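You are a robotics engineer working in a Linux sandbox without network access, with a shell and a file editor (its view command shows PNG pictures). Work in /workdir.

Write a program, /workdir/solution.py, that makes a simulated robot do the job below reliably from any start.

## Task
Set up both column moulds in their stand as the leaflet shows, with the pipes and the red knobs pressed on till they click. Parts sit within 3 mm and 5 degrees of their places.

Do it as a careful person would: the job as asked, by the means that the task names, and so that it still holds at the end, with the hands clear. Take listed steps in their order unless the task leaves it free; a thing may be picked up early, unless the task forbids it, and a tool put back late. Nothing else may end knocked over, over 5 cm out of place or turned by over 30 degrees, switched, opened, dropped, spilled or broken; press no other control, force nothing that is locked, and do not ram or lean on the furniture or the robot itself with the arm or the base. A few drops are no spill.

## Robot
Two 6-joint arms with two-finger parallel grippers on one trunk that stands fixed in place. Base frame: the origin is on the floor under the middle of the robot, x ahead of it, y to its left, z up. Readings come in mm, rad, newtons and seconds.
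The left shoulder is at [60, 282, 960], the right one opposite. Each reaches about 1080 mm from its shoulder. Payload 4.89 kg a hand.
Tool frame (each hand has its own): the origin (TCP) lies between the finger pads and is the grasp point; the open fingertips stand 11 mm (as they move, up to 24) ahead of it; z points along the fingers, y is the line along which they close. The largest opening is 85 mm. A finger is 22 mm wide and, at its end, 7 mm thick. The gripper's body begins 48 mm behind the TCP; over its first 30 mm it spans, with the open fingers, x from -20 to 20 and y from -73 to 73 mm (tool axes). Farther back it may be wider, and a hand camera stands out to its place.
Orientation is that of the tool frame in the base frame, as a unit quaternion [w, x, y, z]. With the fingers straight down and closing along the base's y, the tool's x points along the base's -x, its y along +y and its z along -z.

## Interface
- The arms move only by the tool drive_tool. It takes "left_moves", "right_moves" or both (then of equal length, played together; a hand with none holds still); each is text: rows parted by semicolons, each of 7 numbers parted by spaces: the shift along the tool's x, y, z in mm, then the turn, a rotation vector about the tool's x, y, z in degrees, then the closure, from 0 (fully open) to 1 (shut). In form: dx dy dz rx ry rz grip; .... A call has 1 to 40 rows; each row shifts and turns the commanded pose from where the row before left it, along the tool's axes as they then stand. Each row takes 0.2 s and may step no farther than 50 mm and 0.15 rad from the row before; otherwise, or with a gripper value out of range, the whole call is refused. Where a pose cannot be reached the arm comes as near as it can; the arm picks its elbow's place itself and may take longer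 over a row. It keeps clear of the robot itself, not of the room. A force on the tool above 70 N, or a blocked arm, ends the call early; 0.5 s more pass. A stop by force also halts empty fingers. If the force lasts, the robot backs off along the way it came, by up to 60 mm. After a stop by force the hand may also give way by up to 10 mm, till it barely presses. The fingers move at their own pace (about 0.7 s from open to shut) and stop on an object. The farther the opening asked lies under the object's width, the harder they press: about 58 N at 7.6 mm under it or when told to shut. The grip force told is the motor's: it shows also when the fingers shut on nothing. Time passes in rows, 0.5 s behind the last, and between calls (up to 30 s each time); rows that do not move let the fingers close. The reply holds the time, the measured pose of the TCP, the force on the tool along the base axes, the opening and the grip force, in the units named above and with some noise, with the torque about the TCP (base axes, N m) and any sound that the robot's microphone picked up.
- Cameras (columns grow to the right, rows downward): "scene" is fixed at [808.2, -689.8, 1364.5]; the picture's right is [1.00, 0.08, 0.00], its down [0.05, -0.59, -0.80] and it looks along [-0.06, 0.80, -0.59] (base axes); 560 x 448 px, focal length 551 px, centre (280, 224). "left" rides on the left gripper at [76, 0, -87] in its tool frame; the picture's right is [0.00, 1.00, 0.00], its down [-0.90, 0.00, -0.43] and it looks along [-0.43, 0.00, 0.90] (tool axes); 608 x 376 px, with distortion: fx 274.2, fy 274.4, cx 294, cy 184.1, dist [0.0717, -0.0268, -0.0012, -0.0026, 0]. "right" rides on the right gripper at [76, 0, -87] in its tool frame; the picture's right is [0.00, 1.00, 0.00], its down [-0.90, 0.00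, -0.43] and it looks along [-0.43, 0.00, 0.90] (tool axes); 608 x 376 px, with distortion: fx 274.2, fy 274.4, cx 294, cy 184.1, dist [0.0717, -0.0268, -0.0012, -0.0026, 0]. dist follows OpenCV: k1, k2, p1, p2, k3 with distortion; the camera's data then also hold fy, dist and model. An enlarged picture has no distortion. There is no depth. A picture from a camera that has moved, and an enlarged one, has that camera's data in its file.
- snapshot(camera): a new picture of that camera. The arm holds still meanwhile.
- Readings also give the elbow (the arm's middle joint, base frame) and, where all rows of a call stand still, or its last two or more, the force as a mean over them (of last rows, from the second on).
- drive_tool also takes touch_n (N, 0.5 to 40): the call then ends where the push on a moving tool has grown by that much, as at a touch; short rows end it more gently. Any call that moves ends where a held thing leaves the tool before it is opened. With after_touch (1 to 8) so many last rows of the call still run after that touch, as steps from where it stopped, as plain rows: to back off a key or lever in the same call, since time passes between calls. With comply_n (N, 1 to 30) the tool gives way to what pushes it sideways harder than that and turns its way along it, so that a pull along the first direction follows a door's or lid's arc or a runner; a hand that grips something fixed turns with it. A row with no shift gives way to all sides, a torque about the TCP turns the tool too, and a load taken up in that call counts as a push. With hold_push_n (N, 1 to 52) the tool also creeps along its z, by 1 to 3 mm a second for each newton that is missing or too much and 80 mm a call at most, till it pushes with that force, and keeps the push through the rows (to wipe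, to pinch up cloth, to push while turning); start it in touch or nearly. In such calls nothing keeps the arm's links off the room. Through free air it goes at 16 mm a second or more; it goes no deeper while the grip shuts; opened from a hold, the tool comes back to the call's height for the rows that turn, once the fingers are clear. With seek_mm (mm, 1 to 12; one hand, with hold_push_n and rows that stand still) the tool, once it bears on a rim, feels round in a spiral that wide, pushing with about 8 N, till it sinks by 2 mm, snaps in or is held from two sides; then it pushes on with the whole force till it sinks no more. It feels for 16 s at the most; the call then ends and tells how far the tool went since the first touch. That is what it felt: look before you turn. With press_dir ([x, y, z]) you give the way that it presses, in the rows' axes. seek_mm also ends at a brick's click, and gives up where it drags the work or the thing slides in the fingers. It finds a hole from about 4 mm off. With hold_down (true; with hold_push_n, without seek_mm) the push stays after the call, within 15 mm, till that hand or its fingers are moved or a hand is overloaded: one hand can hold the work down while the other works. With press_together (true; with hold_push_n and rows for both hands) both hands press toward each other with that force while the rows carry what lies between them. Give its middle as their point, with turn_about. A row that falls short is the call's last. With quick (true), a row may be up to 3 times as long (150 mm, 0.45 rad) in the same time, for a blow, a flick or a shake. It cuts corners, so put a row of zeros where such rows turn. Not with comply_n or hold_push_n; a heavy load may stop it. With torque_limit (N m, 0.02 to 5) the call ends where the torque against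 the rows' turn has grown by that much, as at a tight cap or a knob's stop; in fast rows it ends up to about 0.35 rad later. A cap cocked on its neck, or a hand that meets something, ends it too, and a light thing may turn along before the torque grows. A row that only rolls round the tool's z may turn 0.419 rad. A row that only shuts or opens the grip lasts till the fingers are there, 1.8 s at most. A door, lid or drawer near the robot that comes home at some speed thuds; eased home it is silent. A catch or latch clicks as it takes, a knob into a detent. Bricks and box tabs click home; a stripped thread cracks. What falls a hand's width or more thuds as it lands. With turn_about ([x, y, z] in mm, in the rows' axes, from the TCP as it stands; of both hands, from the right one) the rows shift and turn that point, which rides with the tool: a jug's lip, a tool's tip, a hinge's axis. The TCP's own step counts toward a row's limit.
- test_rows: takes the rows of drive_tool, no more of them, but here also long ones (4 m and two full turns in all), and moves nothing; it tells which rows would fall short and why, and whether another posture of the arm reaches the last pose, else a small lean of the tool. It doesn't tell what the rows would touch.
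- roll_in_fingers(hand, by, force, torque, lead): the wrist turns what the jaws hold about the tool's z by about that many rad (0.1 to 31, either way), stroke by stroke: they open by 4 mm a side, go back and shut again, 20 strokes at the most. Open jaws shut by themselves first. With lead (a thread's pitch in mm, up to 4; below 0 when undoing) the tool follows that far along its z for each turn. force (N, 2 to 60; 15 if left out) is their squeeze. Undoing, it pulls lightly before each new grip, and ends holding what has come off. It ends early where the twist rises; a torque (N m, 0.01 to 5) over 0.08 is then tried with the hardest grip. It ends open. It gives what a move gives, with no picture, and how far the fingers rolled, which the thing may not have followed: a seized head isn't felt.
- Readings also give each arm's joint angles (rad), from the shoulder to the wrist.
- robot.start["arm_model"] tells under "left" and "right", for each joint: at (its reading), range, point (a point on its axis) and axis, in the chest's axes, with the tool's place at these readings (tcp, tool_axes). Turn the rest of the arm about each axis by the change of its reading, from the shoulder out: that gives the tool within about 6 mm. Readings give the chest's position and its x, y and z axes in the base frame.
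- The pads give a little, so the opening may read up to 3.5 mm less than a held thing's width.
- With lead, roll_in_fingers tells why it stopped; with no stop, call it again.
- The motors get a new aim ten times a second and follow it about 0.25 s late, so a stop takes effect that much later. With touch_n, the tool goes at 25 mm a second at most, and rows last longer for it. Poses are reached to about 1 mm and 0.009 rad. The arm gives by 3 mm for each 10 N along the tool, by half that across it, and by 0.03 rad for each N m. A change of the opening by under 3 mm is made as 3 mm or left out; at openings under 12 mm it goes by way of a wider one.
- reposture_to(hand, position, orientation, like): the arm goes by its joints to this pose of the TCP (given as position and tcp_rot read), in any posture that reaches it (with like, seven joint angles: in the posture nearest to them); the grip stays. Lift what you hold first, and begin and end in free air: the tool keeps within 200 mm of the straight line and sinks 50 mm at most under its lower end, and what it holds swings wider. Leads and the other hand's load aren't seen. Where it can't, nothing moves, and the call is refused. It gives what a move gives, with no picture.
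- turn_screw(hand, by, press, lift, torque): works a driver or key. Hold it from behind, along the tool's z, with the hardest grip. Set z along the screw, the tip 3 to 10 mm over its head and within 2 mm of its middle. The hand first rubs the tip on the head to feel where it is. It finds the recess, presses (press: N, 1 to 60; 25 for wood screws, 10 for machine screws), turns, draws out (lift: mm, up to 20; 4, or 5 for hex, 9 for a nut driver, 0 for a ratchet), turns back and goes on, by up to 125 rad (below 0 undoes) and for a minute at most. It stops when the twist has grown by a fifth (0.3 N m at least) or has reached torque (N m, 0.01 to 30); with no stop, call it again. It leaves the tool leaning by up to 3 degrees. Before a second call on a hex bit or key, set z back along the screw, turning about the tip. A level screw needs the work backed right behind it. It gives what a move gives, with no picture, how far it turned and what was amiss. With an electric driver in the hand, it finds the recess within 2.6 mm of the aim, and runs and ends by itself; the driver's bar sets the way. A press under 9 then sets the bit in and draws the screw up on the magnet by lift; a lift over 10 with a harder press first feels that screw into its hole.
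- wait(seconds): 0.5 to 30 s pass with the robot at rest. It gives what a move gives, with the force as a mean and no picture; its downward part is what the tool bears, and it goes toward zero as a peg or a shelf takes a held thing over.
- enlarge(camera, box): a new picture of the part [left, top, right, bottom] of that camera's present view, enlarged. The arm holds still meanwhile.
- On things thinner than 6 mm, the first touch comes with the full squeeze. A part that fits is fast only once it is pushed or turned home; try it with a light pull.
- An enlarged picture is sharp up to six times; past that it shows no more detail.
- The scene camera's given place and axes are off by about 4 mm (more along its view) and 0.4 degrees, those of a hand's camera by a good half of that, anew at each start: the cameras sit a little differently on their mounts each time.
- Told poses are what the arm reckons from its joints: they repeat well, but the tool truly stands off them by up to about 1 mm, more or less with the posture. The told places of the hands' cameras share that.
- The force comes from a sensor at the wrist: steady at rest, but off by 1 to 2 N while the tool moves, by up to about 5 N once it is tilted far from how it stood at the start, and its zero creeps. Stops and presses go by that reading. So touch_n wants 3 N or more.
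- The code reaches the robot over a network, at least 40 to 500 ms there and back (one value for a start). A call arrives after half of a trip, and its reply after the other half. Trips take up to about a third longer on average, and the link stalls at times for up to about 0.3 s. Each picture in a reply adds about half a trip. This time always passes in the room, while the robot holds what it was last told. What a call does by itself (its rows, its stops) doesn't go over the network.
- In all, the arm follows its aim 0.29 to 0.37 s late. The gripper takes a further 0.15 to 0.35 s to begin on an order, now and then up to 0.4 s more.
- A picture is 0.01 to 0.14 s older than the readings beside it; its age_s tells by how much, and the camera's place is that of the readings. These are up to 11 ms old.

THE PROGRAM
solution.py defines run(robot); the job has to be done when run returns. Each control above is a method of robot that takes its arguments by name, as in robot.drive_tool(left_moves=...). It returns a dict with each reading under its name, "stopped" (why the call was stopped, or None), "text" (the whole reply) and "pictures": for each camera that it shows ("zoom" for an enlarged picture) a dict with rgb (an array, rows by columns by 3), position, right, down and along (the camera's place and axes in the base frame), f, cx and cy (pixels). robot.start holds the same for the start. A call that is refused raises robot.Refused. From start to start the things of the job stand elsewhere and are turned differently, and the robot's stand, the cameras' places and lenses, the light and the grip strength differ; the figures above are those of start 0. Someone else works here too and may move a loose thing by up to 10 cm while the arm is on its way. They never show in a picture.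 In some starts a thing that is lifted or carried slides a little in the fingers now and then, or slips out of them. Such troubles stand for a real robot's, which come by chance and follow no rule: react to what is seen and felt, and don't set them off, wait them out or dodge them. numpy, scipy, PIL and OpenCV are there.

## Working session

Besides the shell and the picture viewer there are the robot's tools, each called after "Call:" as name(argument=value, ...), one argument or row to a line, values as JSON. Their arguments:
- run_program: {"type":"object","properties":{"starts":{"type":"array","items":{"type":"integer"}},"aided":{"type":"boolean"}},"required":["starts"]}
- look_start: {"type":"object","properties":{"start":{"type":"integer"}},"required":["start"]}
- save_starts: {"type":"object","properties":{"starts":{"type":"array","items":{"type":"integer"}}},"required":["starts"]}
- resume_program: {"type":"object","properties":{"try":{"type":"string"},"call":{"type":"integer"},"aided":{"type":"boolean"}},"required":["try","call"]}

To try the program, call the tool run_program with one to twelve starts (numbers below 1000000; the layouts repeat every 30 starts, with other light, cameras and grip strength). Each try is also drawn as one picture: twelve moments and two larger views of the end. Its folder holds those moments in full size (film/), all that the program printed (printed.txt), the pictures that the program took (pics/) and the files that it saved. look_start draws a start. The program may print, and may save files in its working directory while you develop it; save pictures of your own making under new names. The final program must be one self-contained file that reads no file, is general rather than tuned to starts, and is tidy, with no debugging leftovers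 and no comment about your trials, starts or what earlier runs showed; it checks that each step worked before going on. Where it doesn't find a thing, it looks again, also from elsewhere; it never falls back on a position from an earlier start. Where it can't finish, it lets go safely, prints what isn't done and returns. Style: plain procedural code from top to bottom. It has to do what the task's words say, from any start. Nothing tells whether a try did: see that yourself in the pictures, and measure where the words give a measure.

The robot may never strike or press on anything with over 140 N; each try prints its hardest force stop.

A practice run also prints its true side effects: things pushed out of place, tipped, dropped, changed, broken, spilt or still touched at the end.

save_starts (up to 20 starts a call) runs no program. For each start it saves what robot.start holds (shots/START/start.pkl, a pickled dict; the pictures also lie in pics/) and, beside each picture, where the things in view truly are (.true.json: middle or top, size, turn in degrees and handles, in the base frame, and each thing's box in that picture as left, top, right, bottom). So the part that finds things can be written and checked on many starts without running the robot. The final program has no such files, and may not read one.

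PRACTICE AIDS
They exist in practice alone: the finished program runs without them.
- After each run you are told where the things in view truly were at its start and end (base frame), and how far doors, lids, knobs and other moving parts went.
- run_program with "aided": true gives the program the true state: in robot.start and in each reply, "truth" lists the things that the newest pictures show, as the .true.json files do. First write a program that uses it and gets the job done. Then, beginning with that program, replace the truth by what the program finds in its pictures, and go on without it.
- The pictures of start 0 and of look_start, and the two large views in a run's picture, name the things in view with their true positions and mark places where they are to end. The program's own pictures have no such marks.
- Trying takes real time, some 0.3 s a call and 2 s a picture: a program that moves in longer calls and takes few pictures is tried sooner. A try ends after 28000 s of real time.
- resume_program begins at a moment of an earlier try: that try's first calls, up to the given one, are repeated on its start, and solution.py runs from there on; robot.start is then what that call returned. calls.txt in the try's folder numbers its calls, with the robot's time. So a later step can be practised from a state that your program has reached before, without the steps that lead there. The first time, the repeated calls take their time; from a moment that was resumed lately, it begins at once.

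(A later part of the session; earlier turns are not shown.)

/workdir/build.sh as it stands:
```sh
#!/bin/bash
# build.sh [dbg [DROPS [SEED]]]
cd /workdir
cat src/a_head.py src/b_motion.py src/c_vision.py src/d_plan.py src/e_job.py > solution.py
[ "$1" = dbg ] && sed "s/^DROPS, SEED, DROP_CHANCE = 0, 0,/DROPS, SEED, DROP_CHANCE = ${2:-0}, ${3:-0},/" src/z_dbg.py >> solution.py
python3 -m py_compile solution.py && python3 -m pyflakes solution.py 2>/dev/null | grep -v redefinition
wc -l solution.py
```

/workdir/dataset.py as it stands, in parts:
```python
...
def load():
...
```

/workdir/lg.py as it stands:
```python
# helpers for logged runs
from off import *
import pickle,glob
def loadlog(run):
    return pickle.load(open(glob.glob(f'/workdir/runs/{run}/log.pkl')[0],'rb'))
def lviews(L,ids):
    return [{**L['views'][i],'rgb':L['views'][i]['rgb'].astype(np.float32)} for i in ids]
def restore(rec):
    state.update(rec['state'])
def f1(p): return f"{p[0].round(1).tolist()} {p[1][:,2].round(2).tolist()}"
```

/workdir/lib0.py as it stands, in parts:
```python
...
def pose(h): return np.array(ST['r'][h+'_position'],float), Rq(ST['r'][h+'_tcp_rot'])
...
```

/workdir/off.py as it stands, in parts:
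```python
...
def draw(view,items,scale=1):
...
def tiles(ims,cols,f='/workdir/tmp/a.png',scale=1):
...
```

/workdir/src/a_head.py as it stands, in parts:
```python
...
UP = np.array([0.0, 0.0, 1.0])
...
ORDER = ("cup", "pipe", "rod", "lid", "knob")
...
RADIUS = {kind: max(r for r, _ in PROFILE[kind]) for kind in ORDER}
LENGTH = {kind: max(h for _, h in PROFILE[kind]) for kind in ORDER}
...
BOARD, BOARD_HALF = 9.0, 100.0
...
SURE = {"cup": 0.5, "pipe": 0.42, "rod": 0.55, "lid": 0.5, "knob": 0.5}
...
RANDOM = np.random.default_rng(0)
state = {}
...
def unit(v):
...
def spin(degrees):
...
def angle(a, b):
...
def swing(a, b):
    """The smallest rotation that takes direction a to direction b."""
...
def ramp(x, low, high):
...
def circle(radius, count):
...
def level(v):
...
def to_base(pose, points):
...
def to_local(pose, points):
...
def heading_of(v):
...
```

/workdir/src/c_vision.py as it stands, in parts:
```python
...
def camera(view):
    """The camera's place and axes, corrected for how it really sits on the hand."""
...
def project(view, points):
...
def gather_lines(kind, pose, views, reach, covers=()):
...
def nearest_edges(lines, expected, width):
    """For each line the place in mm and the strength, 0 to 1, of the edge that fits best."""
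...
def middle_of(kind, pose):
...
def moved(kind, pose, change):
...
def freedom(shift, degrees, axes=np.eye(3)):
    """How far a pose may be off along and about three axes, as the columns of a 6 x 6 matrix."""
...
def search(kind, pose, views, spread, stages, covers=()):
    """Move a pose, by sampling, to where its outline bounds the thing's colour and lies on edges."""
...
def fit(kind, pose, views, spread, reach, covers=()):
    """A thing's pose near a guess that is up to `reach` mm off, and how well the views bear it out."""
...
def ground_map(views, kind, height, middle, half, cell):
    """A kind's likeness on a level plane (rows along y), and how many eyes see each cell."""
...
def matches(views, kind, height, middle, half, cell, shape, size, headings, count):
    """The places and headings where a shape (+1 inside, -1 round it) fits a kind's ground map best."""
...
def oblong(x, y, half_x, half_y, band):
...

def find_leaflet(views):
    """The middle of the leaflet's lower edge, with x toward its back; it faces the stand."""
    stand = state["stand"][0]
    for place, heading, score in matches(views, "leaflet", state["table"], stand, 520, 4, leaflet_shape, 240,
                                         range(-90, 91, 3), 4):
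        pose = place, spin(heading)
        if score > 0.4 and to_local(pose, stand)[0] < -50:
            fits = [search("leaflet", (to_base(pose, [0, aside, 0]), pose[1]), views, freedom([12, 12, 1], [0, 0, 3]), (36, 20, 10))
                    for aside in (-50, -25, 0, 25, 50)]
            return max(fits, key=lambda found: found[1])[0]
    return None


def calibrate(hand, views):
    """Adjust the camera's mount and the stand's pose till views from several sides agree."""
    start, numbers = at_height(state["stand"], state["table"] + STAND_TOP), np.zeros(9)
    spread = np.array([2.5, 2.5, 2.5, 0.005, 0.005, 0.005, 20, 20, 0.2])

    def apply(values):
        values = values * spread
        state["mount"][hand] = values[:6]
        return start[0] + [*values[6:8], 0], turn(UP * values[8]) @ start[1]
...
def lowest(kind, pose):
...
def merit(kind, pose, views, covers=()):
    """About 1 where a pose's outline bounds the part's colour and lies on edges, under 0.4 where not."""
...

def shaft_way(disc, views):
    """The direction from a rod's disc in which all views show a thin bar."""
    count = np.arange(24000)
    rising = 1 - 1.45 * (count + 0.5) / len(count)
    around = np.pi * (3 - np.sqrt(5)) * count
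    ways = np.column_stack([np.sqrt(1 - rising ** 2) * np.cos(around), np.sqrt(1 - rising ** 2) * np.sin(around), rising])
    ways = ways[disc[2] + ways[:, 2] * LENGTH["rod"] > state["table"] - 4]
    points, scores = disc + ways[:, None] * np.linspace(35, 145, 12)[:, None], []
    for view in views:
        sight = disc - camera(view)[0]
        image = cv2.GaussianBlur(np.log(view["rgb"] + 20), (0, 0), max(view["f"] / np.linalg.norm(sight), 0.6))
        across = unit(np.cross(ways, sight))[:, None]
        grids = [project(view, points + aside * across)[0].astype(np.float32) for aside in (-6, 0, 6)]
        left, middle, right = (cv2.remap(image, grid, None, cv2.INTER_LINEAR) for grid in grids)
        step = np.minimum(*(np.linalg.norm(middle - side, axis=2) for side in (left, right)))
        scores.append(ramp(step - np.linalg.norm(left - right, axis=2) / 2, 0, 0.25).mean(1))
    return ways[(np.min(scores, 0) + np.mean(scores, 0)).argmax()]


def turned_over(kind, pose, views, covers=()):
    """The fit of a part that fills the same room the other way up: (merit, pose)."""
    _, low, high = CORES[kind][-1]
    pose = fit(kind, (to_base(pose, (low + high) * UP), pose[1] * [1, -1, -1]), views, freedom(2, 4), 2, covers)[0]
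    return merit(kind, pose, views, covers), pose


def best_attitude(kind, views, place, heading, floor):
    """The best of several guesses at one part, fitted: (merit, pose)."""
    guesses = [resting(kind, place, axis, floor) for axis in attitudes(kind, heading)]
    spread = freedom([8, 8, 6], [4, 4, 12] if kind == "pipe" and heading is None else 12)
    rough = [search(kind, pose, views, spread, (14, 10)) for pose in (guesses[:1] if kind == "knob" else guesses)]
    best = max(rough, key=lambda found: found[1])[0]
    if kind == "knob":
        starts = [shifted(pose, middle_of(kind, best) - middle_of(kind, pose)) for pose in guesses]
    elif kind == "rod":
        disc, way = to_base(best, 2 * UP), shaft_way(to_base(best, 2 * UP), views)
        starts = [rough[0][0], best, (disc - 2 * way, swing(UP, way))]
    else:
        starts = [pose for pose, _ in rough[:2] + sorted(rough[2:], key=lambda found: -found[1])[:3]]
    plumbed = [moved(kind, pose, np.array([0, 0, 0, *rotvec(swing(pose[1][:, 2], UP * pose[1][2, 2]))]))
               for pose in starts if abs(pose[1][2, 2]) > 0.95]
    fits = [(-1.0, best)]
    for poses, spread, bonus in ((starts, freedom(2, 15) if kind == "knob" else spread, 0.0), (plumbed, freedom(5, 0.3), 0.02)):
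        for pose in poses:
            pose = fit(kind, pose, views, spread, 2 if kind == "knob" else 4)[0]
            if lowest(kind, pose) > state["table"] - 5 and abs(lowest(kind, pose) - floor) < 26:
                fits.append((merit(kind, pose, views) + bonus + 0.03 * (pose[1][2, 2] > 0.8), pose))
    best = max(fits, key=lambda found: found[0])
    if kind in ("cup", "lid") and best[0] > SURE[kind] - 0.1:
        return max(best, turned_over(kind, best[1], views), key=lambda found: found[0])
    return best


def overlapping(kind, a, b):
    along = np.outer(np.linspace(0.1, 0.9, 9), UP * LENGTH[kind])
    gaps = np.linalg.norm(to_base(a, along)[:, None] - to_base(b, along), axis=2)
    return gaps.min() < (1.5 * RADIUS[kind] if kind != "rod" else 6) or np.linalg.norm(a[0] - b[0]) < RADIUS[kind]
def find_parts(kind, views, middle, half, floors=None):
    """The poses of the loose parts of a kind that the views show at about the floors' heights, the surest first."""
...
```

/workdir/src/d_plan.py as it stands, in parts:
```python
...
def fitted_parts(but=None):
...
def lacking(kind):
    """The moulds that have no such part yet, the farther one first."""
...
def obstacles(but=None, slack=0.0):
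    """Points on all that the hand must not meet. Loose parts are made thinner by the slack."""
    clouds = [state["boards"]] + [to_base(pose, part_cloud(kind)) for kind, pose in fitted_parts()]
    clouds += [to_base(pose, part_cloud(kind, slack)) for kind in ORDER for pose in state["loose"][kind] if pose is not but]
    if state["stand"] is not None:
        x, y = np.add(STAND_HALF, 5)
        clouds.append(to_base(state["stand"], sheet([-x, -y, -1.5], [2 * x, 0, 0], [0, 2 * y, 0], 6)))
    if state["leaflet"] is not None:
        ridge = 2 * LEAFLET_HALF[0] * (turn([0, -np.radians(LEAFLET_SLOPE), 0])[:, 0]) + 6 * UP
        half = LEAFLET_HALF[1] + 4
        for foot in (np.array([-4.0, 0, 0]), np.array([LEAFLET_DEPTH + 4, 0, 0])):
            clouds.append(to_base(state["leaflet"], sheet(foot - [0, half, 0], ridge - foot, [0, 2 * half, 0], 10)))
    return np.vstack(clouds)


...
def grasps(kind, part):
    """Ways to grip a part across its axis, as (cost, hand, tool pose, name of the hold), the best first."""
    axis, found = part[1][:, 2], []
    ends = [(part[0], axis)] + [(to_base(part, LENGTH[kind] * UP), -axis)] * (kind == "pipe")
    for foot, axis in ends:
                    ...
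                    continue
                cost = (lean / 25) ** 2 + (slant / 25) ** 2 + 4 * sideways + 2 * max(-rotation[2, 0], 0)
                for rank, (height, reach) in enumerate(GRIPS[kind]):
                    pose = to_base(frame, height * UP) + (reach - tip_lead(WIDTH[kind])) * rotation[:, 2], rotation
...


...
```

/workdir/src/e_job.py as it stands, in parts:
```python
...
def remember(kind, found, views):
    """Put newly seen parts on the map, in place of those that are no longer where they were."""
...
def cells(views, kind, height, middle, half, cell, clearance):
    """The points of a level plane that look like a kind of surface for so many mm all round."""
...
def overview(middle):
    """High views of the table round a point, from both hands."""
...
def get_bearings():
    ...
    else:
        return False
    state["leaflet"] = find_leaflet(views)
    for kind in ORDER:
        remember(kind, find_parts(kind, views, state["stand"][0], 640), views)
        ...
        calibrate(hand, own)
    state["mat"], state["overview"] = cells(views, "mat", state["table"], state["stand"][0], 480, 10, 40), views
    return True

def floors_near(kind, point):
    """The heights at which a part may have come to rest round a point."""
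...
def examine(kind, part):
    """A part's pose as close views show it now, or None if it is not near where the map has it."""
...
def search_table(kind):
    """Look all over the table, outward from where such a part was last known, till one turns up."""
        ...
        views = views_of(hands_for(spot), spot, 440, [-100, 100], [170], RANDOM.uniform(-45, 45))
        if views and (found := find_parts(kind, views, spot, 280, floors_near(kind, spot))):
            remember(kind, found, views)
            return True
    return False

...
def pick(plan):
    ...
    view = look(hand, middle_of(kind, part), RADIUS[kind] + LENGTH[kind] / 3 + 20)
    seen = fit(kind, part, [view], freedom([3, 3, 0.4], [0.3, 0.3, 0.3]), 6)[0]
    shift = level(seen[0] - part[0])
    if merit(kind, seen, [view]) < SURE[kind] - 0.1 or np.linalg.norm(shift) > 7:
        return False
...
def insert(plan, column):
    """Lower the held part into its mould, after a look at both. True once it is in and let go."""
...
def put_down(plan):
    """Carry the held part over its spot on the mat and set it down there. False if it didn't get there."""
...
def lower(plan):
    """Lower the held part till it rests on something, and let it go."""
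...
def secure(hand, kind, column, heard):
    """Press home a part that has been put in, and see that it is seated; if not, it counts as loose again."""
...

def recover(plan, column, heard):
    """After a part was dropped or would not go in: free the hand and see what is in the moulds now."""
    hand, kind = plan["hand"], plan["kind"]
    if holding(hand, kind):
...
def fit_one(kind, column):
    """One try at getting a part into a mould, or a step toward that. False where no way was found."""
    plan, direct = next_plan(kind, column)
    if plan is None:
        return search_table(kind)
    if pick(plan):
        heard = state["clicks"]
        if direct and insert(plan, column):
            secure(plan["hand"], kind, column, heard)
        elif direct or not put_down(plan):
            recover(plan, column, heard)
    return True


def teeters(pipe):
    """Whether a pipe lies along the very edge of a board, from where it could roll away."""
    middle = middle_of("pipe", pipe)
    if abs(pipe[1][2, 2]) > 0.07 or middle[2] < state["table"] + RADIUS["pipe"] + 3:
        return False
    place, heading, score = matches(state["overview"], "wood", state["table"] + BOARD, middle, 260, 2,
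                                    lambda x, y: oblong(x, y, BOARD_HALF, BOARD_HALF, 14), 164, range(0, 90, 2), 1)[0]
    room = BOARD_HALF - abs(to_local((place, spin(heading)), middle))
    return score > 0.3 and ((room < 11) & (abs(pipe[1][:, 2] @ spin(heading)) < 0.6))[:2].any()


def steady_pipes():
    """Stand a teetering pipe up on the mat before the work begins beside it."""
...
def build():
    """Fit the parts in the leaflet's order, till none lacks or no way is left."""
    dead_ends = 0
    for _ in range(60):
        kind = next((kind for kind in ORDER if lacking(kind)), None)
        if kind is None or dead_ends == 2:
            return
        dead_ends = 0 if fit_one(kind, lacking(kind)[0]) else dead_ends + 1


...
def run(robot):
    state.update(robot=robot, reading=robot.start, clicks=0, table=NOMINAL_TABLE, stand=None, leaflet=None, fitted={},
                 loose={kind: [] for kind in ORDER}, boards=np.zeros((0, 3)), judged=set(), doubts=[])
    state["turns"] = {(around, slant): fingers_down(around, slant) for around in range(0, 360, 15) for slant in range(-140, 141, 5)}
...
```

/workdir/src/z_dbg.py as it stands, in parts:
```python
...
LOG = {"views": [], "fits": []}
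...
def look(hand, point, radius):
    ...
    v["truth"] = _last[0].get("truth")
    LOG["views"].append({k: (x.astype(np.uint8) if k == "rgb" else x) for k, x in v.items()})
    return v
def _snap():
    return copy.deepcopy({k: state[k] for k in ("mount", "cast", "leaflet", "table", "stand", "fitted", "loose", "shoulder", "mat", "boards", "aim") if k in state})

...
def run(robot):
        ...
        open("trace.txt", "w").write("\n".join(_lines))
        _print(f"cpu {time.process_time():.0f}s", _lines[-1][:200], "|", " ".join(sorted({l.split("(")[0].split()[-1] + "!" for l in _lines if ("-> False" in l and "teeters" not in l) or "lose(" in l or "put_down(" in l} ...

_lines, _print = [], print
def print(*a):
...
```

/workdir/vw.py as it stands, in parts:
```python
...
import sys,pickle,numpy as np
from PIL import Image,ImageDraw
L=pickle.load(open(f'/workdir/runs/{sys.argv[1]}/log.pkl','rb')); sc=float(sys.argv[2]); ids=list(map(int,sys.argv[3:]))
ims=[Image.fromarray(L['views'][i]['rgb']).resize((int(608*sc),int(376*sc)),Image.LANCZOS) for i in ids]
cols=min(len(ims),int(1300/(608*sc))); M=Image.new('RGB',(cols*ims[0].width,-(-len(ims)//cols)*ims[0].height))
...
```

```bash
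cd /workdir && cat > t16.py <<'E'
from lg import *
L=loadlog('020_start15')
ims=[]
for k,r in enumerate(L['finds']):
    if r['kind']=='rod' and r['floors'] and r['out'] and abs(r['out'][0][0][1]-267)<8:
        restore(r); vs=lviews(L,r['views']); p=r['out'][0]
        t=[t for t in vs[-1]['truth'] if t['name']=='pull rod']
        print(k,r['views'],r['middle'].round(),f1(p),[(x['centre'],x['tilt']) for x in t],round(merit('rod',p,vs[1::2]),2),shaft_way(to_base(p,2*UP),vs[1::2]).round(2))
        if len(ims)<4 and p[1][2,2]>0: ims+=[draw(v,[('rod',p)]) for v in vs[1::2]]
tiles(ims,2,scale=.9)
E
python3 t16.py
```

```text
58 [145, 146, 147, 148] [550. 327. 760.] [507.2, 268.8, 762.9] [-0.61, -0.78, 0.12] [([458.0, 34.0, 829.0], 0), ([551.0, 327.0, 752.0], 97)] 0.82 [ 0.59  0.79 -0.15]
61 [149, 150, 151, 152] [460. 208. 772.] [504.6, 266.1, 761.7] [0.61, 0.78, -0.1] [([458.0, 34.0, 829.0], 0), ([551.0, 327.0, 752.0], 97)] 0.81 [-0.08 -0.19  0.98]
64 [153, 154, 155, 156] [552. 327. 754.] [507.1, 268.8, 762.1] [-0.61, -0.78, 0.12] [([458.0, 34.0, 829.0], 0), ([551.0, 327.0, 752.0], 97)] 0.84 [ 0.58  0.81 -0.12]
67 [158, 159, 160, 161] [460. 208. 771.] [504.6, 266.0, 762.0] [0.61, 0.79, -0.11] [([458.0, 34.0, 829.0], 0), ([551.0, 327.0, 752.0], 97)] 0.82 [-0.08 -0.19  0.98]
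70 [162, 163, 164, 165] [552. 327. 754.] [507.1, 268.9, 763.0] [-0.61, -0.78, 0.11] [([458.0, 34.0, 829.0], 0), ([551.0, 327.0, 752.0], 97)] 0.82 [ 0.59  0.79 -0.15]
73 [166, 167, 168, 169] [460. 208. 772.] [504.4, 266.0, 761.6] [0.61, 0.78, -0.1] [([458.0, 34.0, 829.0], 0), ([551.0, 327.0, 752.0], 97)] 0.82 [-0.09 -0.21  0.97]
```

View /workdir/tmp/a.png

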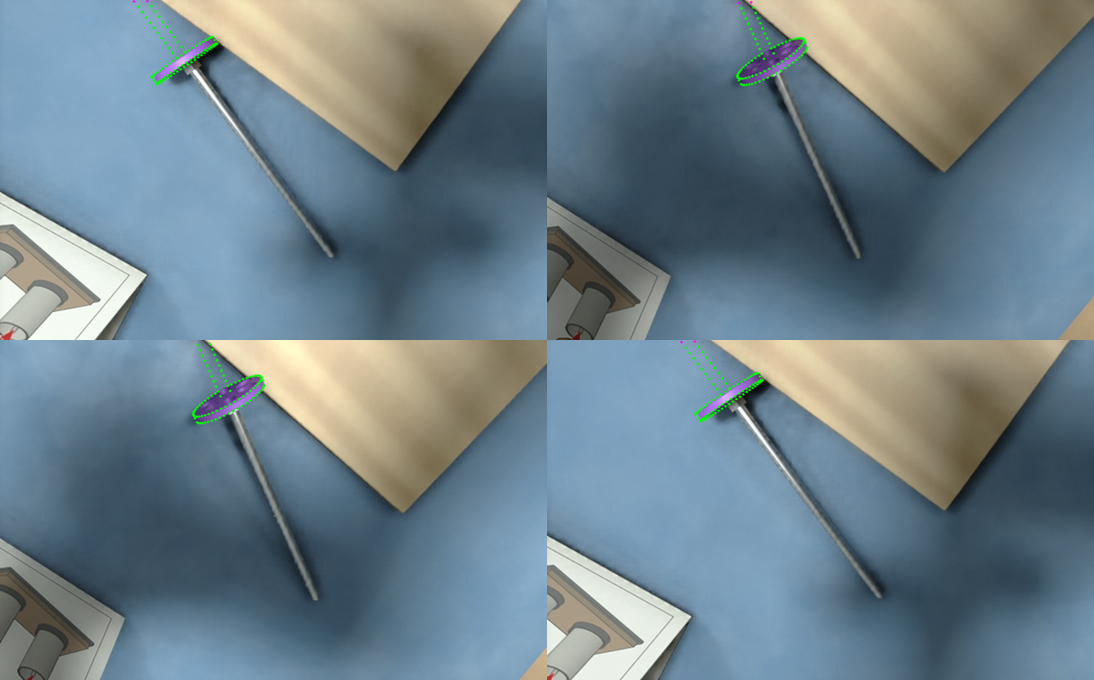

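```bash
cd /workdir && cat > t16.py <<'E'
from lg import *
L=loadlog('020_start15')
r=L['finds'][58]; restore(r); vs=lviews(L,r['views'])[1::2]; p=r['out'][0]
disc=to_base(p,2*UP); way=shaft_way(disc,vs); g=(disc-2*way,swing(UP,way))
print(state['table'])
ims=[]
for k in range(3):
    q,s=fit('rod',g,vs,freedom([8,8,6],12),4)
    close=gather_lines('rod',q,vs,2.5); noise=np.maximum(close['pixel'],.45); pl,st=nearest_edges(close,0*noise,noise); o=close['silhouette']
    print(f1(q),round(s,2),round(merit('rod',q,vs),2),round(lowest('rod',q),1),o.sum(),(~o).sum(),st[~o].mean().round(2),np.abs(pl[~o]).mean().round(2),st[o].mean().round(2),np.abs(pl[o]).mean().round(2))
ims=[draw(v,[('rod',q)],2)[20:620,250:850] for v in vs]
tiles(ims,2,scale=.9)
E
python3 t16.py
```

```text
739.848
[504.3, 265.9, 762.4] [0.6, 0.79, -0.12] 0.51 0.82 741.0 56 311 0.62 0.47 0.76 0.34
[504.2, 266.0, 762.5] [0.6, 0.79, -0.12] 0.5 0.82 741.1 56 311 0.62 0.46 0.76 0.34
[504.2, 265.9, 762.4] [0.6, 0.79, -0.12] 0.51 0.82 741.0 56 311 0.62 0.46 0.76 0.34
```

View /workdir/tmp/a.png

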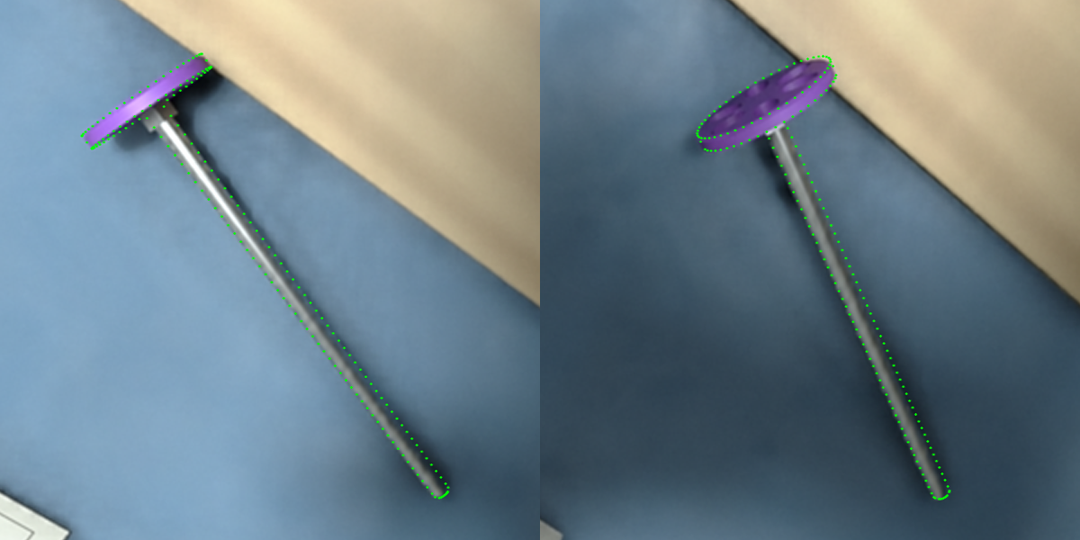

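```bash
cd /workdir && python3 - <<'E'
p='src/c_vision.py'; s=open(p).read()
a=s.index('def shaft_way'); b=s.index('def turned_over')
s=s[:a]+'''def shaft_shown(disc, ways, views):
    """For directions from a rod's disc: how clearly, from 0 to 1, all views show a thin bar there."""
    points, scores = disc + ways[:, None] * np.linspace(35, 145, 12)[:, None], []
    for view in views:
        sight = disc - camera(view)[0]
        image = cv2.GaussianBlur(np.log(view["rgb"] + 20), (0, 0), max(view["f"] / np.linalg.norm(sight), 0.6))
        across = unit(np.cross(ways, sight))[:, None]
        grids = [project(view, points + aside * across)[0].astype(np.float32) for aside in (-6, 0, 6)]
        left, middle, right = (cv2.remap(image, grid, None, cv2.INTER_LINEAR) for grid in grids)
        step = np.minimum(*(np.linalg.norm(middle - side, axis=2) for side in (left, right)))
        scores.append(ramp(step - np.linalg.norm(left - right, axis=2) / 2, 0, 0.25).mean(1))
    return (np.min(scores, 0) + np.mean(scores, 0)) / 2


def shaft_way(disc, views):
    """The likeliest direction of a rod's shaft, out of many spread evenly round its disc."""
    count = np.arange(24000)
    rising = 1 - 1.45 * (count + 0.5) / len(count)
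    around = np.pi * (3 - np.sqrt(5)) * count
    ways = np.column_stack([np.sqrt(1 - rising ** 2) * np.cos(around), np.sqrt(1 - rising ** 2) * np.sin(around), rising])
    ways = ways[disc[2] + ways[:, 2] * LENGTH["rod"] > state["table"] - 4]
    return ways[shaft_shown(disc, ways, views).argmax()]


'''+s[b:]
s=s.replace('''                fits.append((merit(kind, pose, views) + bonus + 0.03 * (pose[1][2, 2] > 0.8), pose))
''','''                shaft = shaft_shown(to_base(pose, 2 * UP), pose[1].T[2:], views)[0] - 0.4 if kind == "rod" else 0.0
                fits.append((merit(kind, pose, views) + bonus + 0.03 * (pose[1][2, 2] > 0.8) + 0.4 * shaft, pose))
''')
open(p,'w').write(s)
E
cat > t17.py <<'E'
# re-run find_parts on logged surveys and compare with truth: t17.py KINDS RUNS
from lg import *
import sys
NAME=dict(cup='end cup',pipe='column pipe',rod='pull rod',lid='guide lid',knob='pull knob')
for run in sys.argv[2].split(','):
    L=loadlog(run); n=0; out=[]
    for k,r in enumerate(L['finds']):
        kind=r['kind']
        if r['half']!=220 or not r['floors'] or kind not in sys.argv[1] or n>11: continue
        tr=[t for i in r['views'] for t in (L['views'][i]['truth'] or []) if t['name']==NAME[kind]]
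        restore(r); fit_=[middle_of(kind,p) for o,p in fitted_parts() if o==kind]
        tr=[t for t in tr if np.linalg.norm((t['centre']-r['middle'])[:2])<60 and all(np.linalg.norm(t['centre']-f)>10 for f in fit_)]
        if not tr: continue
        t=min(tr,key=lambda t:np.linalg.norm(t['centre']-r['middle'])); n+=1
        found=find_parts(kind,lviews(L,r['views']),r['middle'],r['half'],r['floors'])
        p=min(found,key=lambda p:np.linalg.norm(middle_of(kind,p)-t['centre']),default=None)
        if p is None: out.append(f'#{k} {kind} MISS {t["centre"]} {t["tilt"]}'); continue
        tilt=angle(p[1][:,2],UP); e=np.linalg.norm(middle_of(kind,p)-t['centre']); de=abs(tilt-t['tilt']) if kind!='pipe' else min(abs(tilt-t['tilt']),abs(180-tilt-t['tilt']))
        if e>(5 if kind!='rod' or t['tilt']<10 else 9) or de>8: out.append(f'#{k} {kind} err {e:.0f} tilt {tilt:.0f} true {t["tilt"]}')
    print(run,n,'; '.join(out))
E
R=$(ls runs | grep -E "^0(19|20)" | grep -v start35 | tr '\n' ',' | sed 's/,$//'); (python3 t17.py rod $R > tmp/o1 & python3 t17.py cup,lid,knob $R > tmp/o2; wait); cat tmp/o1 tmp/o2 | awk 'NF>2'
```

```text
020_start16 7 #44 lid err 2 tilt 7 true 25
```

```bash
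cd /workdir && cat > t16.py <<'E'
from lg import *
L=loadlog('020_start16')
r=L['finds'][44]; restore(r); vs=lviews(L,r['views']); p=r['out'][0]
print(f1(p),r['middle'],merit('lid',p,vs[1::2]))
for k in range(4):
    q=find_parts('lid',vs,r['middle'],r['half'],r['floors'])[0]; print(f1(q),merit('lid',q,vs[1::2]))
tiles([draw(v,[('lid',p)])[30:350,140:470] for v in vs[1::2]],2,scale=1)
E
python3 t16.py; grep -A12 "survey(lid,\[25" runs/020_start16/trace.txt | cut -c1-200 | head -14
```

```text
[255.6, -129.2, 748.8] [0.0, -0.0, 1.0] [ 257.13450151 -129.16063201  758.01461338] 0.7170229690187834
[255.6, -129.2, 748.7] [-0.0, -0.0, 1.0] 0.7204174952279128
[256.2, -128.1, 748.6] [-0.04, -0.1, 0.99] 0.739764794371845
[255.6, -129.2, 748.7] [-0.0, 0.0, 1.0] 0.719411817993512
[256.1, -128.2, 748.7] [-0.04, -0.09, 0.99] 0.74167509622238
585  survey(lid,[257.1,-129.2,758.0]) -> [<[255.6,-129.2,748.8] z[0.0,-0.0,1.0]>] [4s]
585  choose(lid,150.00,0.00) -> plan(right lid c2.3 w74.0 g<[257.9,-128.3,774.6] z[-0.16,-0.06,-0.98]> held<[-2.1,0.0,25.9] z[0.17,0.0,-0.98]> put<[422.2,60.3,880.1] z[-0.12,-0.12,-0.98]>) [0s]
      #69 pick lid [v140] at [255.4,-129.1,748.9] d[-0.2,0.2,0.1] a0.1 sup 0.65 merit 0.92
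602  pick() -> True [0s]
606   carry() -> True [0s]
      #70 measure_held lid [v143] at [420.7,61.4,1004.8] d[-0.5,1.1,0.5] a13.2 sup 0.73 merit 1.00
      #71 measure_held lid [v143] at [420.4,61.0,1005.0] d[-0.7,1.0,8.7] a11.8 sup 0.72 merit 0.97
606   measure_held() -> True [0s]
      #72 track_stand stand [v141,v142] at [466.9,81.1,759.3] d[-0.6,0.4,0.1] a0.0 sup 0.83 merit 0.00
      #73 track_part pipe [v142] at [420.5,58.3,751.5] d[0.6,0.3,-0.0] a0.0 sup 0.81 merit 0.93
      #74 track_part rod [v142] at [421.3,58.9,751.7] d[0.1,-0.1,-0.0] a0.0 sup 0.91 merit 0.00
      drive right {'touch_n': 4} at [426.5,63.3,919.2] off [0.4,0.8,43.3] F[-0.6, -0.2, 0.0] op 54.7 stopped in row 15 (right hand): the force on the tool change
623   carry() -> True [0s]
```

View /workdir/tmp/a.png

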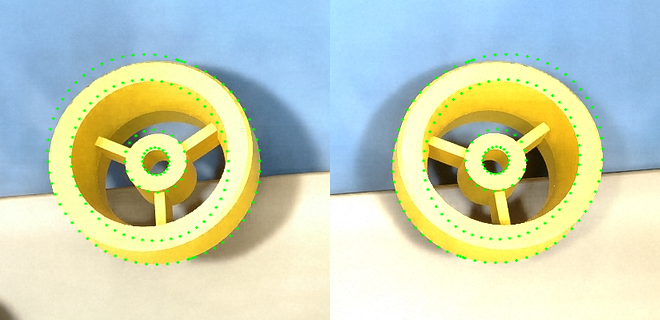

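```bash
cd /workdir && python3 - <<'E'
from lg import *
for run in sorted(glob.glob('runs/0[12][90]_*')):
    run=run[5:]
    if 'start35' in run: continue
    L=loadlog(run); p=L['state']['leaflet']
    t=[t for v in L['views'][:30] for t in (v['truth'] or []) if 'leaflet' in t['name']][0]
    t2=[t for v in L['views'] for t in (v['truth'] or []) if 'leaflet' in t['name']][-1]
    print(run,(to_local(p,np.array(t['centre']))-[96.5,0,0])[:2].round(),round(heading_of(p[1][:,0])-t['yaw']-90),t['size'],np.subtract(t2['centre'],t['centre']))
E
```

```text
Traceback (most recent call last):
  File "<stdin>", line 5, in <module>
  File "/workdir/lg.py", line 5, in loadlog
    return pickle.load(open(glob.glob(f'/workdir/runs/{run}/log.pkl')[0],'rb'))
                            ~~~~~~~~~~~~~~~~~~~~~~~~~~~~~~~~~~~~~~~~~^^^
IndexError: list index out of range
```

```bash
cd /workdir && python3 - <<'E'
from lg import *
for run in sorted(glob.glob('runs/019_*')+glob.glob('runs/020_*')):
    run=run[5:]
    if 'start35' in run: continue
    L=loadlog(run); p=L['state']['leaflet']
    t=[t for v in L['views'][:30] for t in (v['truth'] or []) if 'leaflet' in t['name']][0]
    t2=[t for v in L['views'] for t in (v['truth'] or []) if 'leaflet' in t['name']][-1]
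    print(run,(to_local(p,np.array(t['centre']))-[96.5,0,0])[:2].round(),round(heading_of(p[1][:,0])-t['yaw']-90),np.subtract(t2['centre'],t['centre']))
print(t)
E
```

```text
Traceback (most recent call last):
  File "<stdin>", line 8, in <module>
  File "sol", line 129, in to_local
TypeError: 'NoneType' object is not subscriptable
```

```bash
cd /workdir && grep -H "find_leaflet" runs/01[689]*/trace.txt runs/020*/trace.txt | cut -c6-110
```

```text
016_start12/trace.txt:36  find_leaflet() -> <[625.3,5.4,741.7] z[0.0,0.0,1.0]> [2s]
016_start5/trace.txt:34  find_leaflet() -> <[628.3,18.8,741.3] z[0.0,0.0,1.0]> [1s]
016_start7/trace.txt:47  find_leaflet() -> <[622.8,112.7,739.3] z[0.0,0.0,1.0]> [1s]
016_start8/trace.txt:36  find_leaflet() -> <[593.1,59.1,740.9] z[0.0,0.0,1.0]> [2s]
018_start0/trace.txt:34  find_leaflet() -> <[906.0,182.1,740.0] z[0.0,0.0,1.0]> [2s]
018_start1/trace.txt:43  find_leaflet() -> <[663.0,-10.7,739.6] z[0.0,0.0,1.0]> [2s]
018_start11/trace.txt:33  find_leaflet() -> <[626.1,60.7,741.4] z[0.0,0.0,1.0]> [1s]
018_start13/trace.txt:35  find_leaflet() -> <[916.8,19.6,740.7] z[0.0,0.0,1.0]> [1s]
018_start17/trace.txt:40  find_leaflet() -> <[610.7,-19.1,740.7] z[0.0,0.0,1.0]> [1s]
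018_start19/trace.txt:44  find_leaflet() -> <[597.9,22.8,741.1] z[0.0,0.0,1.0]> [2s]
018_start2/trace.txt:40  find_leaflet() -> <[815.5,77.1,741.2] z[0.0,0.0,1.0]> [1s]
018_start6/trace.txt:36  find_leaflet() -> <[642.4,98.5,741.6] z[0.0,0.0,1.0]> [1s]
019_start10/trace.txt:44  find_leaflet() -> None [1s]
019_start17/trace.txt:40  find_leaflet() -> <[610.7,-19.2,741.0] z[0.0,0.0,1.0]> [1s]
019_start19/trace.txt:44  find_leaflet() -> <[597.8,22.5,741.7] z[0.0,0.0,1.0]> [1s]
019_start2/trace.txt:38  find_leaflet() -> <[815.4,77.3,741.3] z[0.0,0.0,1.0]> [1s]
019_start3/trace.txt:39  find_leaflet() -> <[659.9,-17.4,742.4] z[0.0,0.0,1.0]> [1s]
019_start6/trace.txt:36  find_leaflet() -> <[642.3,98.8,741.6] z[0.0,0.0,1.0]> [1s]
020_start14/trace.txt:32  find_leaflet() -> <[611.8,-28.6,741.6] z[0.0,0.0,1.0]> [1s]
020_start15/trace.txt:35  find_leaflet() -> <[619.6,62.2,741.4] z[0.0,0.0,1.0]> [1s]
020_start16/trace.txt:34  find_leaflet() -> <[618.4,81.2,741.2] z[0.0,0.0,1.0]> [1s]
020_start18/trace.txt:37  find_leaflet() -> <[604.0,94.9,741.0] z[0.0,0.0,1.0]> [1s]
020_start30/trace.txt:38  find_leaflet() -> <[903.7,178.7,742.2] z[0.0,0.0,1.0]> [1s]
020_start33/trace.txt:47  find_leaflet() -> <[661.9,-18.5,741.1] z[0.0,0.0,1.0]> [1s]
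020_start37/trace.txt:32  find_leaflet() -> <[623.8,113.5,740.8] z[0.0,0.0,1.0]> [1s]
020_start4/trace.txt:50  find_leaflet() -> <[622.8,88.4,742.1] z[0.0,0.0,1.0]> [2s]
020_start9/trace.txt:43  find_leaflet() -> None [1s]
```

```bash
cd /workdir && cat > t18.py <<'E'
from lg import *
ims=[]
for run in ('019_start10','020_start9','020_start4'):
    L=loadlog(run); r=L['finds'][0]; restore(r); state['leaflet']=None; vs=lviews(L,r['views']); stand=state['stand'][0]
    t=[t for v in L['views'][:30] for t in (v['truth'] or []) if 'leaflet' in t['name']][0]
    print(run,len(vs),t['centre'],t['yaw'],state['cast'],[(p.round().tolist(),h,round(s,2)) for p,h,s in matches(vs, "leaflet", state["table"], stand, 520, 4, leaflet_shape, 240, range(-90, 91, 3), 4)])
    like,eyes,c=ground_map(vs,'leaflet',state['table'],stand,520,4)
    im=np.dstack([like*255,like*255,np.minimum(eyes,3)*80]).clip(0,255).astype(np.uint8); ims.append(cv2.resize(im,(400,400)))
tiles(ims,3)
E
python3 t18.py
```

```text
019_start10 16 [711.0, 201.0, 873.0] -78.0 {'left': 0.07437974214553833, 'right': 0.12656527757644653} [([677.0, 467.0, 740.0], np.float64(-57.0), np.float64(0.64)), ([649.0, 447.0, 740.0], np.float64(-57.0), np.float64(0.64)), ([701.0, 483.0, 740.0], np.float64(-60.0), np.float64(0.61)), ([729.0, 499.0, 740.0], np.float64(-60.0), np.float64(0.61))]
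020_start9 16 [759.0, 8.0, 873.0] -96.0 {'left': -0.010511577129364014, 'right': 0.015411674976348877} [([159.0, -361.0, 740.0], np.float64(0.0), np.float64(0.63)), ([159.0, -389.0, 740.0], np.float64(0.0), np.float64(0.61)), ([159.0, -537.0, 740.0], np.float64(0.0), np.float64(0.6)), ([159.0, -509.0, 740.0], np.float64(0.0), np.float64(0.59))]
020_start4 16 [718.0, 90.0, 873.0] -88.0 {'left': 0.019908249378204346, 'right': 0.03657418489456177} [([623.0, 89.0, 740.0], np.float64(3.0), np.float64(0.68)), ([615.0, 113.0, 740.0], np.float64(0.0), np.float64(0.63)), ([623.0, 61.0, 740.0], np.float64(3.0), np.float64(0.62)), ([619.0, 137.0, 740.0], np.float64(3.0), np.float64(0.6))]
```

View /workdir/tmp/a.png

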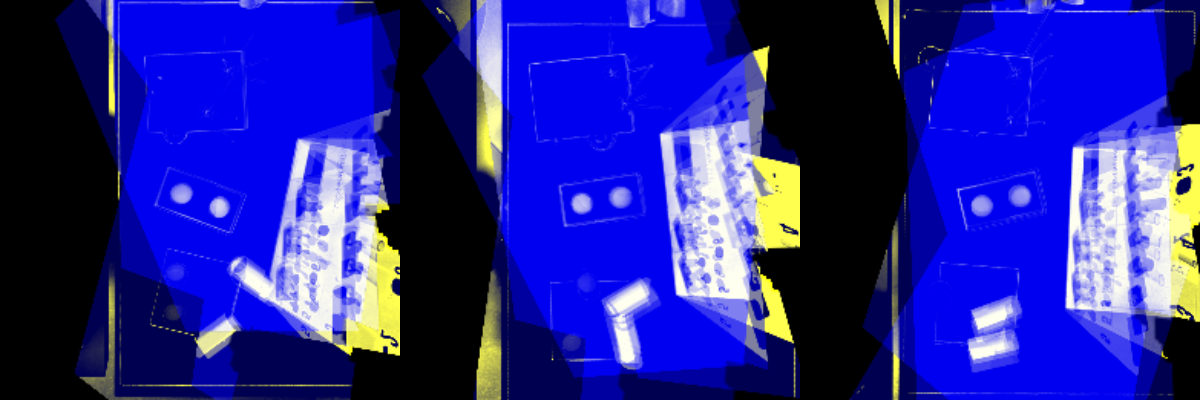

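```bash
cd /workdir && python3 - <<'E'
p='src/c_vision.py'; s=open(p).read()
a=s.index('def find_leaflet'); b=s.index('def calibrate')
s=s[:a]+'''def find_leaflet(views):
    """The middle of the leaflet's lower edge, with x toward its back; it faces the stand."""
    stand, spread = state["stand"][0], freedom([12, 12, 1], [0, 0, 3])
    found = matches(views, "leaflet", state["table"], stand, 520, 4, leaflet_shape, 240, range(-90, 91, 3), 60)
    guesses = [(place, spin(heading)) for place, heading, score in found if score > 0.3]
    fits = [search("leaflet", pose, views, spread, (36, 20, 10)) for pose in guesses if to_local(pose, stand)[0] < -50]
    pose, score = max(fits, key=lambda found: found[1], default=(None, 0.0))
    if score < 0.25:
        return None
    fits = [search("leaflet", (to_base(pose, [0, aside, 0]), pose[1]), views, spread, (20, 10)) for aside in (-40, -20, 0, 20, 40)]
    return max(fits, key=lambda found: found[1])[0]


'''+s[b:]
s=s.replace('''    if kind in ("cup", "lid") and best[0] > SURE[kind] - 0.1:
        return max(best, turned_over(kind, best[1], views), key=lambda found: found[0])
    return best
''','''    if kind in ("cup", "lid") and best[0] > SURE[kind] - 0.1:
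        for lean in circle(0.35, 6):
            pose = fit(kind, moved(kind, best[1], np.array([0, 0, 0, *lean])), views, freedom(3, 10), 2)[0]
            fits.append((merit(kind, pose, views), pose))
        best = max(fits, key=lambda found: found[0])
        return max(best, turned_over(kind, best[1], views), key=lambda found: found[0])
    return best
''')
open(p,'w').write(s)
E
cat > t18.py <<'E'
from lg import *
import time,off
S=[]; _s=off.search
def s2(*a):
    r=_s(*a); S.append(r); return r
find_leaflet.__globals__['search']=s2
for run in sorted(glob.glob('runs/019_*')+glob.glob('runs/020_*')):
    run=run[5:]
    if 'start35' in run: continue
    L=loadlog(run); r=L['finds'][0]; restore(r); state['leaflet']=None; vs=lviews(L,r['views']); S.clear()
    t=[t for v in L['views'][:30] for t in (v['truth'] or []) if 'leaflet' in t['name']][0]
    t0=time.time(); p=find_leaflet(vs)
    if p is None: print(run,'NONE',max(s for _,s in S)); continue
    far=[s for q,s in S if np.linalg.norm(q[0]-p[0])>60]
    print(run,(to_local(p,np.array(t['centre']))-[96.5,0,0])[:2].round(),round(heading_of(p[1][:,0])-t['yaw']-90),len(S),f'{max(s for _,s in S[:-5]):.2f} others {max(far,default=0):.2f} {time.time()-t0:.0f}s')
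E
python3 t18.py; python3 t17.py lid,cup 020_start16,020_start9,020_start33,019_start10
```

```text
019_start10 [-2.  1.] 0 39 0.77 others 0.35 3s
019_start17 [ 1. -1.] 0 50 0.94 others 0.63 3s
019_start19 [0. 2.] 0 48 0.99 others 0.60 3s
019_start2 [-1. -2.] 0 56 1.04 others 0.75 3s
019_start3 [ 2. -1.] 0 45 0.96 others 0.52 3s
019_start6 [2. 2.] 0 33 0.83 others 0.52 3s
020_start14 [1. 3.] 0 50 1.01 others 0.58 3s
020_start15 [-3.  0.] 0 42 0.95 others 0.60 3s
020_start16 [-5. -1.] 0 49 0.98 others 0.58 3s
020_start18 [2. 2.] 1 47 0.84 others 0.43 3s
020_start30 [ 2. -1.] -1 41 0.81 others 0.35 3s
020_start33 [-0. -0.] 0 52 0.75 others 0.48 3s
020_start37 [-1.  2.] 0 49 0.81 others 0.52 3s
020_start4 [-1. -3.] 1 47 0.96 others 0.53 3s
020_start9 [3. 3.] 0 40 0.86 others 0.42 3s
020_start16 5 
020_start9 4 
020_start33 5 
019_start10 9 
```

```bash
cd /workdir && python3 - <<'E'
p='src/e_job.py'; s=open(p).read()
def rep(a,b):
    global s
    assert s.count(a)==1,(s.count(a),a); s=s.replace(a,b)
rep('''    seen = fit(kind, part, [view], freedom([3, 3, 0.4], [0.3, 0.3, 0.3]), 6)[0]
    shift = level(seen[0] - part[0])
    if merit(kind, seen, [view]) < SURE[kind] - 0.1 or np.linalg.norm(shift) > 7:''','''    seen, support = fit(kind, part, [view], freedom([3, 3, 0.4], [0.3, 0.3, 0.3]), 6)
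    shift = level(seen[0] - part[0])
    if (support < 0.5 and merit(kind, seen, [view]) < SURE[kind] - 0.1) or np.linalg.norm(shift) > 7:''')
rep('''        if views and (found := find_parts(kind, views, spot, 280, floors_near(kind, spot))):
            remember(kind, found, views)
            return True
    return False''','''        if views and any(examine(kind, part) for part in find_parts(kind, views, spot, 280, floors_near(kind, spot))):
            return''')
rep('''    """One try at getting a part into a mould, or a step toward that. False where no way was found."""''','''    """One try at getting a part into a mould, or a step toward that. False where no part could be picked up."""''')
rep('''    if plan is None:
        return search_table(kind)
    if pick(plan):
        heard = state["clicks"]
        if direct and insert(plan, column):
            secure(plan["hand"], kind, column, heard)
        elif direct or not put_down(plan):
            recover(plan, column, heard)
    return True
''','''    if plan is None:
        search_table(kind)
    if plan is None or not pick(plan):
        return False
    heard = state["clicks"]
    if direct and insert(plan, column):
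        secure(plan["hand"], kind, column, heard)
    elif direct or not put_down(plan):
        recover(plan, column, heard)
    return True
''')
rep('''    dead_ends = 0
    for _ in range(60):
        kind = next((kind for kind in ORDER if lacking(kind)), None)
        if kind is None or dead_ends == 2:
            return
        dead_ends = 0 if fit_one(kind, lacking(kind)[0]) else dead_ends + 1
''','''    for _ in range(60):
        kind = next((kind for kind in ORDER if lacking(kind)), None)
        if kind is None or state["setbacks"] >= 8:
            return
        fit_one(kind, lacking(kind)[0])
''')
rep('''False where no part could be picked up."""''','"""'); s=s.replace('toward that. """','toward that."""')
rep('''    if plan is None:
        search_table(kind)
    if plan is None or not pick(plan):
        return False
    heard = state["clicks"]
''','''    if plan is None and not search_table(kind):
        state["setbacks"] += 3
    if plan is None or not pick(plan):
        state["setbacks"] += 1
        return
    heard, state["setbacks"] = state["clicks"], 0
''')
rep('''        recover(plan, column, heard)
    return True
''','''        recover(plan, column, heard)
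''')
rep('''floors_near(kind, spot))):
            return''','''floors_near(kind, spot))):
            return True
    return False''')
rep("judged=set(), doubts=[])","judged=set(), doubts=[], setbacks=0)")
rep('''    state["leaflet"] = find_leaflet(views)
''','''    state["leaflet"] = find_leaflet(views) or find_leaflet(views + overview(state["stand"][0] + [120, 0, 0]))
''')
rep('''    state["mat"], state["overview"] = cells(views, "mat", state["table"], state["stand"][0], 480, 10, 40), views
''','''    state["mat"] = cells(views, "mat", state["table"], state["stand"][0], 480, 10, 40)
    state["pipe board"] = find_board(views, state["loose"]["pipe"][0][0]) if state["loose"]["pipe"] else None
''')
a=s.index('def teeters'); b=s.index('def steady_pipes')
s=s[:a]+'''def teeters(pipe):
    """Whether a pipe lies along the very edge of its board, from where it could roll away."""
    if state["pipe board"] is None:
        return False
    middle, axis = to_local(state["pipe board"], middle_of("pipe", pipe)), pipe[1][:, 2] @ state["pipe board"][1]
    along_edge = (abs(abs(middle) - BOARD_HALF) < 11) & (abs(axis) < 0.6)
    return abs(axis[2]) < 0.07 and middle[2] > RADIUS["pipe"] - 6 and along_edge[:2].any()


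'''+s[b:]
open(p,'w').write(s)

p='src/c_vision.py'; s=open(p).read()
rep('''def calibrate(''','''def find_board(views, near):
    place, heading, score = matches(views, "wood", state["table"] + BOARD, near, 300, 2,
                                    lambda x, y: oblong(x, y, BOARD_HALF, BOARD_HALF, 14), 164, range(0, 90, 2), 1)[0]
    return (place, spin(heading)) if score > 0.3 else None


def calibrate(''')
open(p,'w').write(s)

p='src/d_plan.py'; s=open(p).read()
rep('''Loose parts are made thinner by the slack."""
    clouds = [state["boards"]] + ''','''With slack, loose parts are thinner and bare wood lower."""
    clouds = [state["boards"] - 2 * slack * UP] + ''')
rep('''    """Ways to grip a part across its axis, as (cost, hand, tool pose, name of the hold), the best first."""
    axis, found = part[1][:, 2], []
''','''    """Ways to grip a part across its axis, the best first; after setbacks, the order is varied."""
    axis, found = part[1][:, 2], []
    chance = RANDOM.uniform(0, max(state["setbacks"] - 1, 0), 360)
''')
rep("+ 2 * max(-rotation[2, 0], 0)\n","+ 2 * max(-rotation[2, 0], 0) + chance[around]\n")
open(p,'w').write(s)

p='src/z_dbg.py'; s=open(p).read()
rep('''_print(f"cpu {time.process_time():.0f}s"''','''_print(f"cpu {time.process_time():.0f}s rss {__import__('resource').getrusage(0).ru_maxrss // 1024}"''')
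rep('''    LOG["views"].append({k: (x.astype(np.uint8) if k == "rgb" else x) for k, x in v.items()})''','''    LOG["views"].append({k: (cv2.imencode(".png", x.astype(np.uint8), [cv2.IMWRITE_PNG_COMPRESSION, 3])[1] if k == "rgb" else x) for k, x in v.items()})''')
rep('''"boards", "aim")''','''"boards", "aim", "pipe board")''')
open(p,'w').write(s)
p='lg.py'; s=open(p).read()
rep("""    return pickle.load(open(glob.glob(f'/workdir/runs/{run}/log.pkl')[0],'rb'))""","""    L=pickle.load(open(glob.glob(f'/workdir/runs/{run}/log.pkl')[0],'rb')); state['setbacks']=0
    return L
def pix(v): return v['rgb'] if v['rgb'].ndim==3 else cv2.imdecode(v['rgb'],1)""")
rep("L['views'][i]['rgb'].astype","pix(L['views'][i]).astype")
open(p,'w').write(s)
p='vw.py'; s=open(p).read()
rep("from PIL import Image,ImageDraw","from PIL import Image,ImageDraw\nfrom lg import pix")
rep("Image.fromarray(L['views'][i]['rgb'])","Image.fromarray(pix(L['views'][i]))")
open(p,'w').write(s)
E
python3 - <<'E'
import sys; sys.path.insert(0,'/workdir')
from lg import *
for run in ('019_start2','019_start3','019_start19','019_start6','020_start4','020_start9','020_start14','020_start15','020_start30','020_start37','020_start16'):
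    L=loadlog(run); state.update(L['state'])
    rec=[r for r in L['finds'] if r['kind']=='pipe'][0]
    b=state['pipe board']=find_board(lviews(L,rec['views']),rec['out'][0][0])
    ps=[p for r in [r for r in L['finds'] if r['kind']=='pipe' and r['floors']][:1] for p in r['out']]
    print(run,b and b[0].round(),[((100-abs(to_local(b,middle_of('pipe',p))))[:2].round().tolist(),teeters(p)) for p in ps])
E
./build.sh dbg 4 1
```

```text
019_start2 [616. 379. 749.] [([74.0, 90.0], np.False_), ([5.0, 79.0], np.True_)]
019_start3 [440. 352. 749.] [([20.0, 26.0], np.False_), ([74.0, 77.0], np.False_)]
019_start19 [400. 269. 749.] [([21.0, 26.0], np.False_)]
019_start6 [410. 452. 749.] [([73.0, 48.0], np.False_), ([6.0, 46.0], np.True_)]
020_start4 [383. 286. 749.] [([61.0, 85.0], np.False_), ([62.0, 7.0], np.True_)]
020_start9 [458. 295. 749.] [([40.0, 6.0], np.False_), ([43.0, 18.0], np.False_)]
020_start14 [397. 332. 749.] [([40.0, 52.0], np.False_), ([63.0, 9.0], np.False_)]
020_start15 [404. 332. 749.] [([20.0, 22.0], np.False_), ([31.0, -17.0], np.False_)]
020_start30 [ 889. -149.  749.] [([-2.0, -354.0], np.False_), ([81.0, -370.0], np.False_)]
020_start37 [384. 396. 749.] [([5.0, 24.0], np.False_)]
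020_start16 [354. 382. 749.] [([37.0, 61.0], np.False_), ([12.0, 45.0], np.False_)]
1802 solution.py
```

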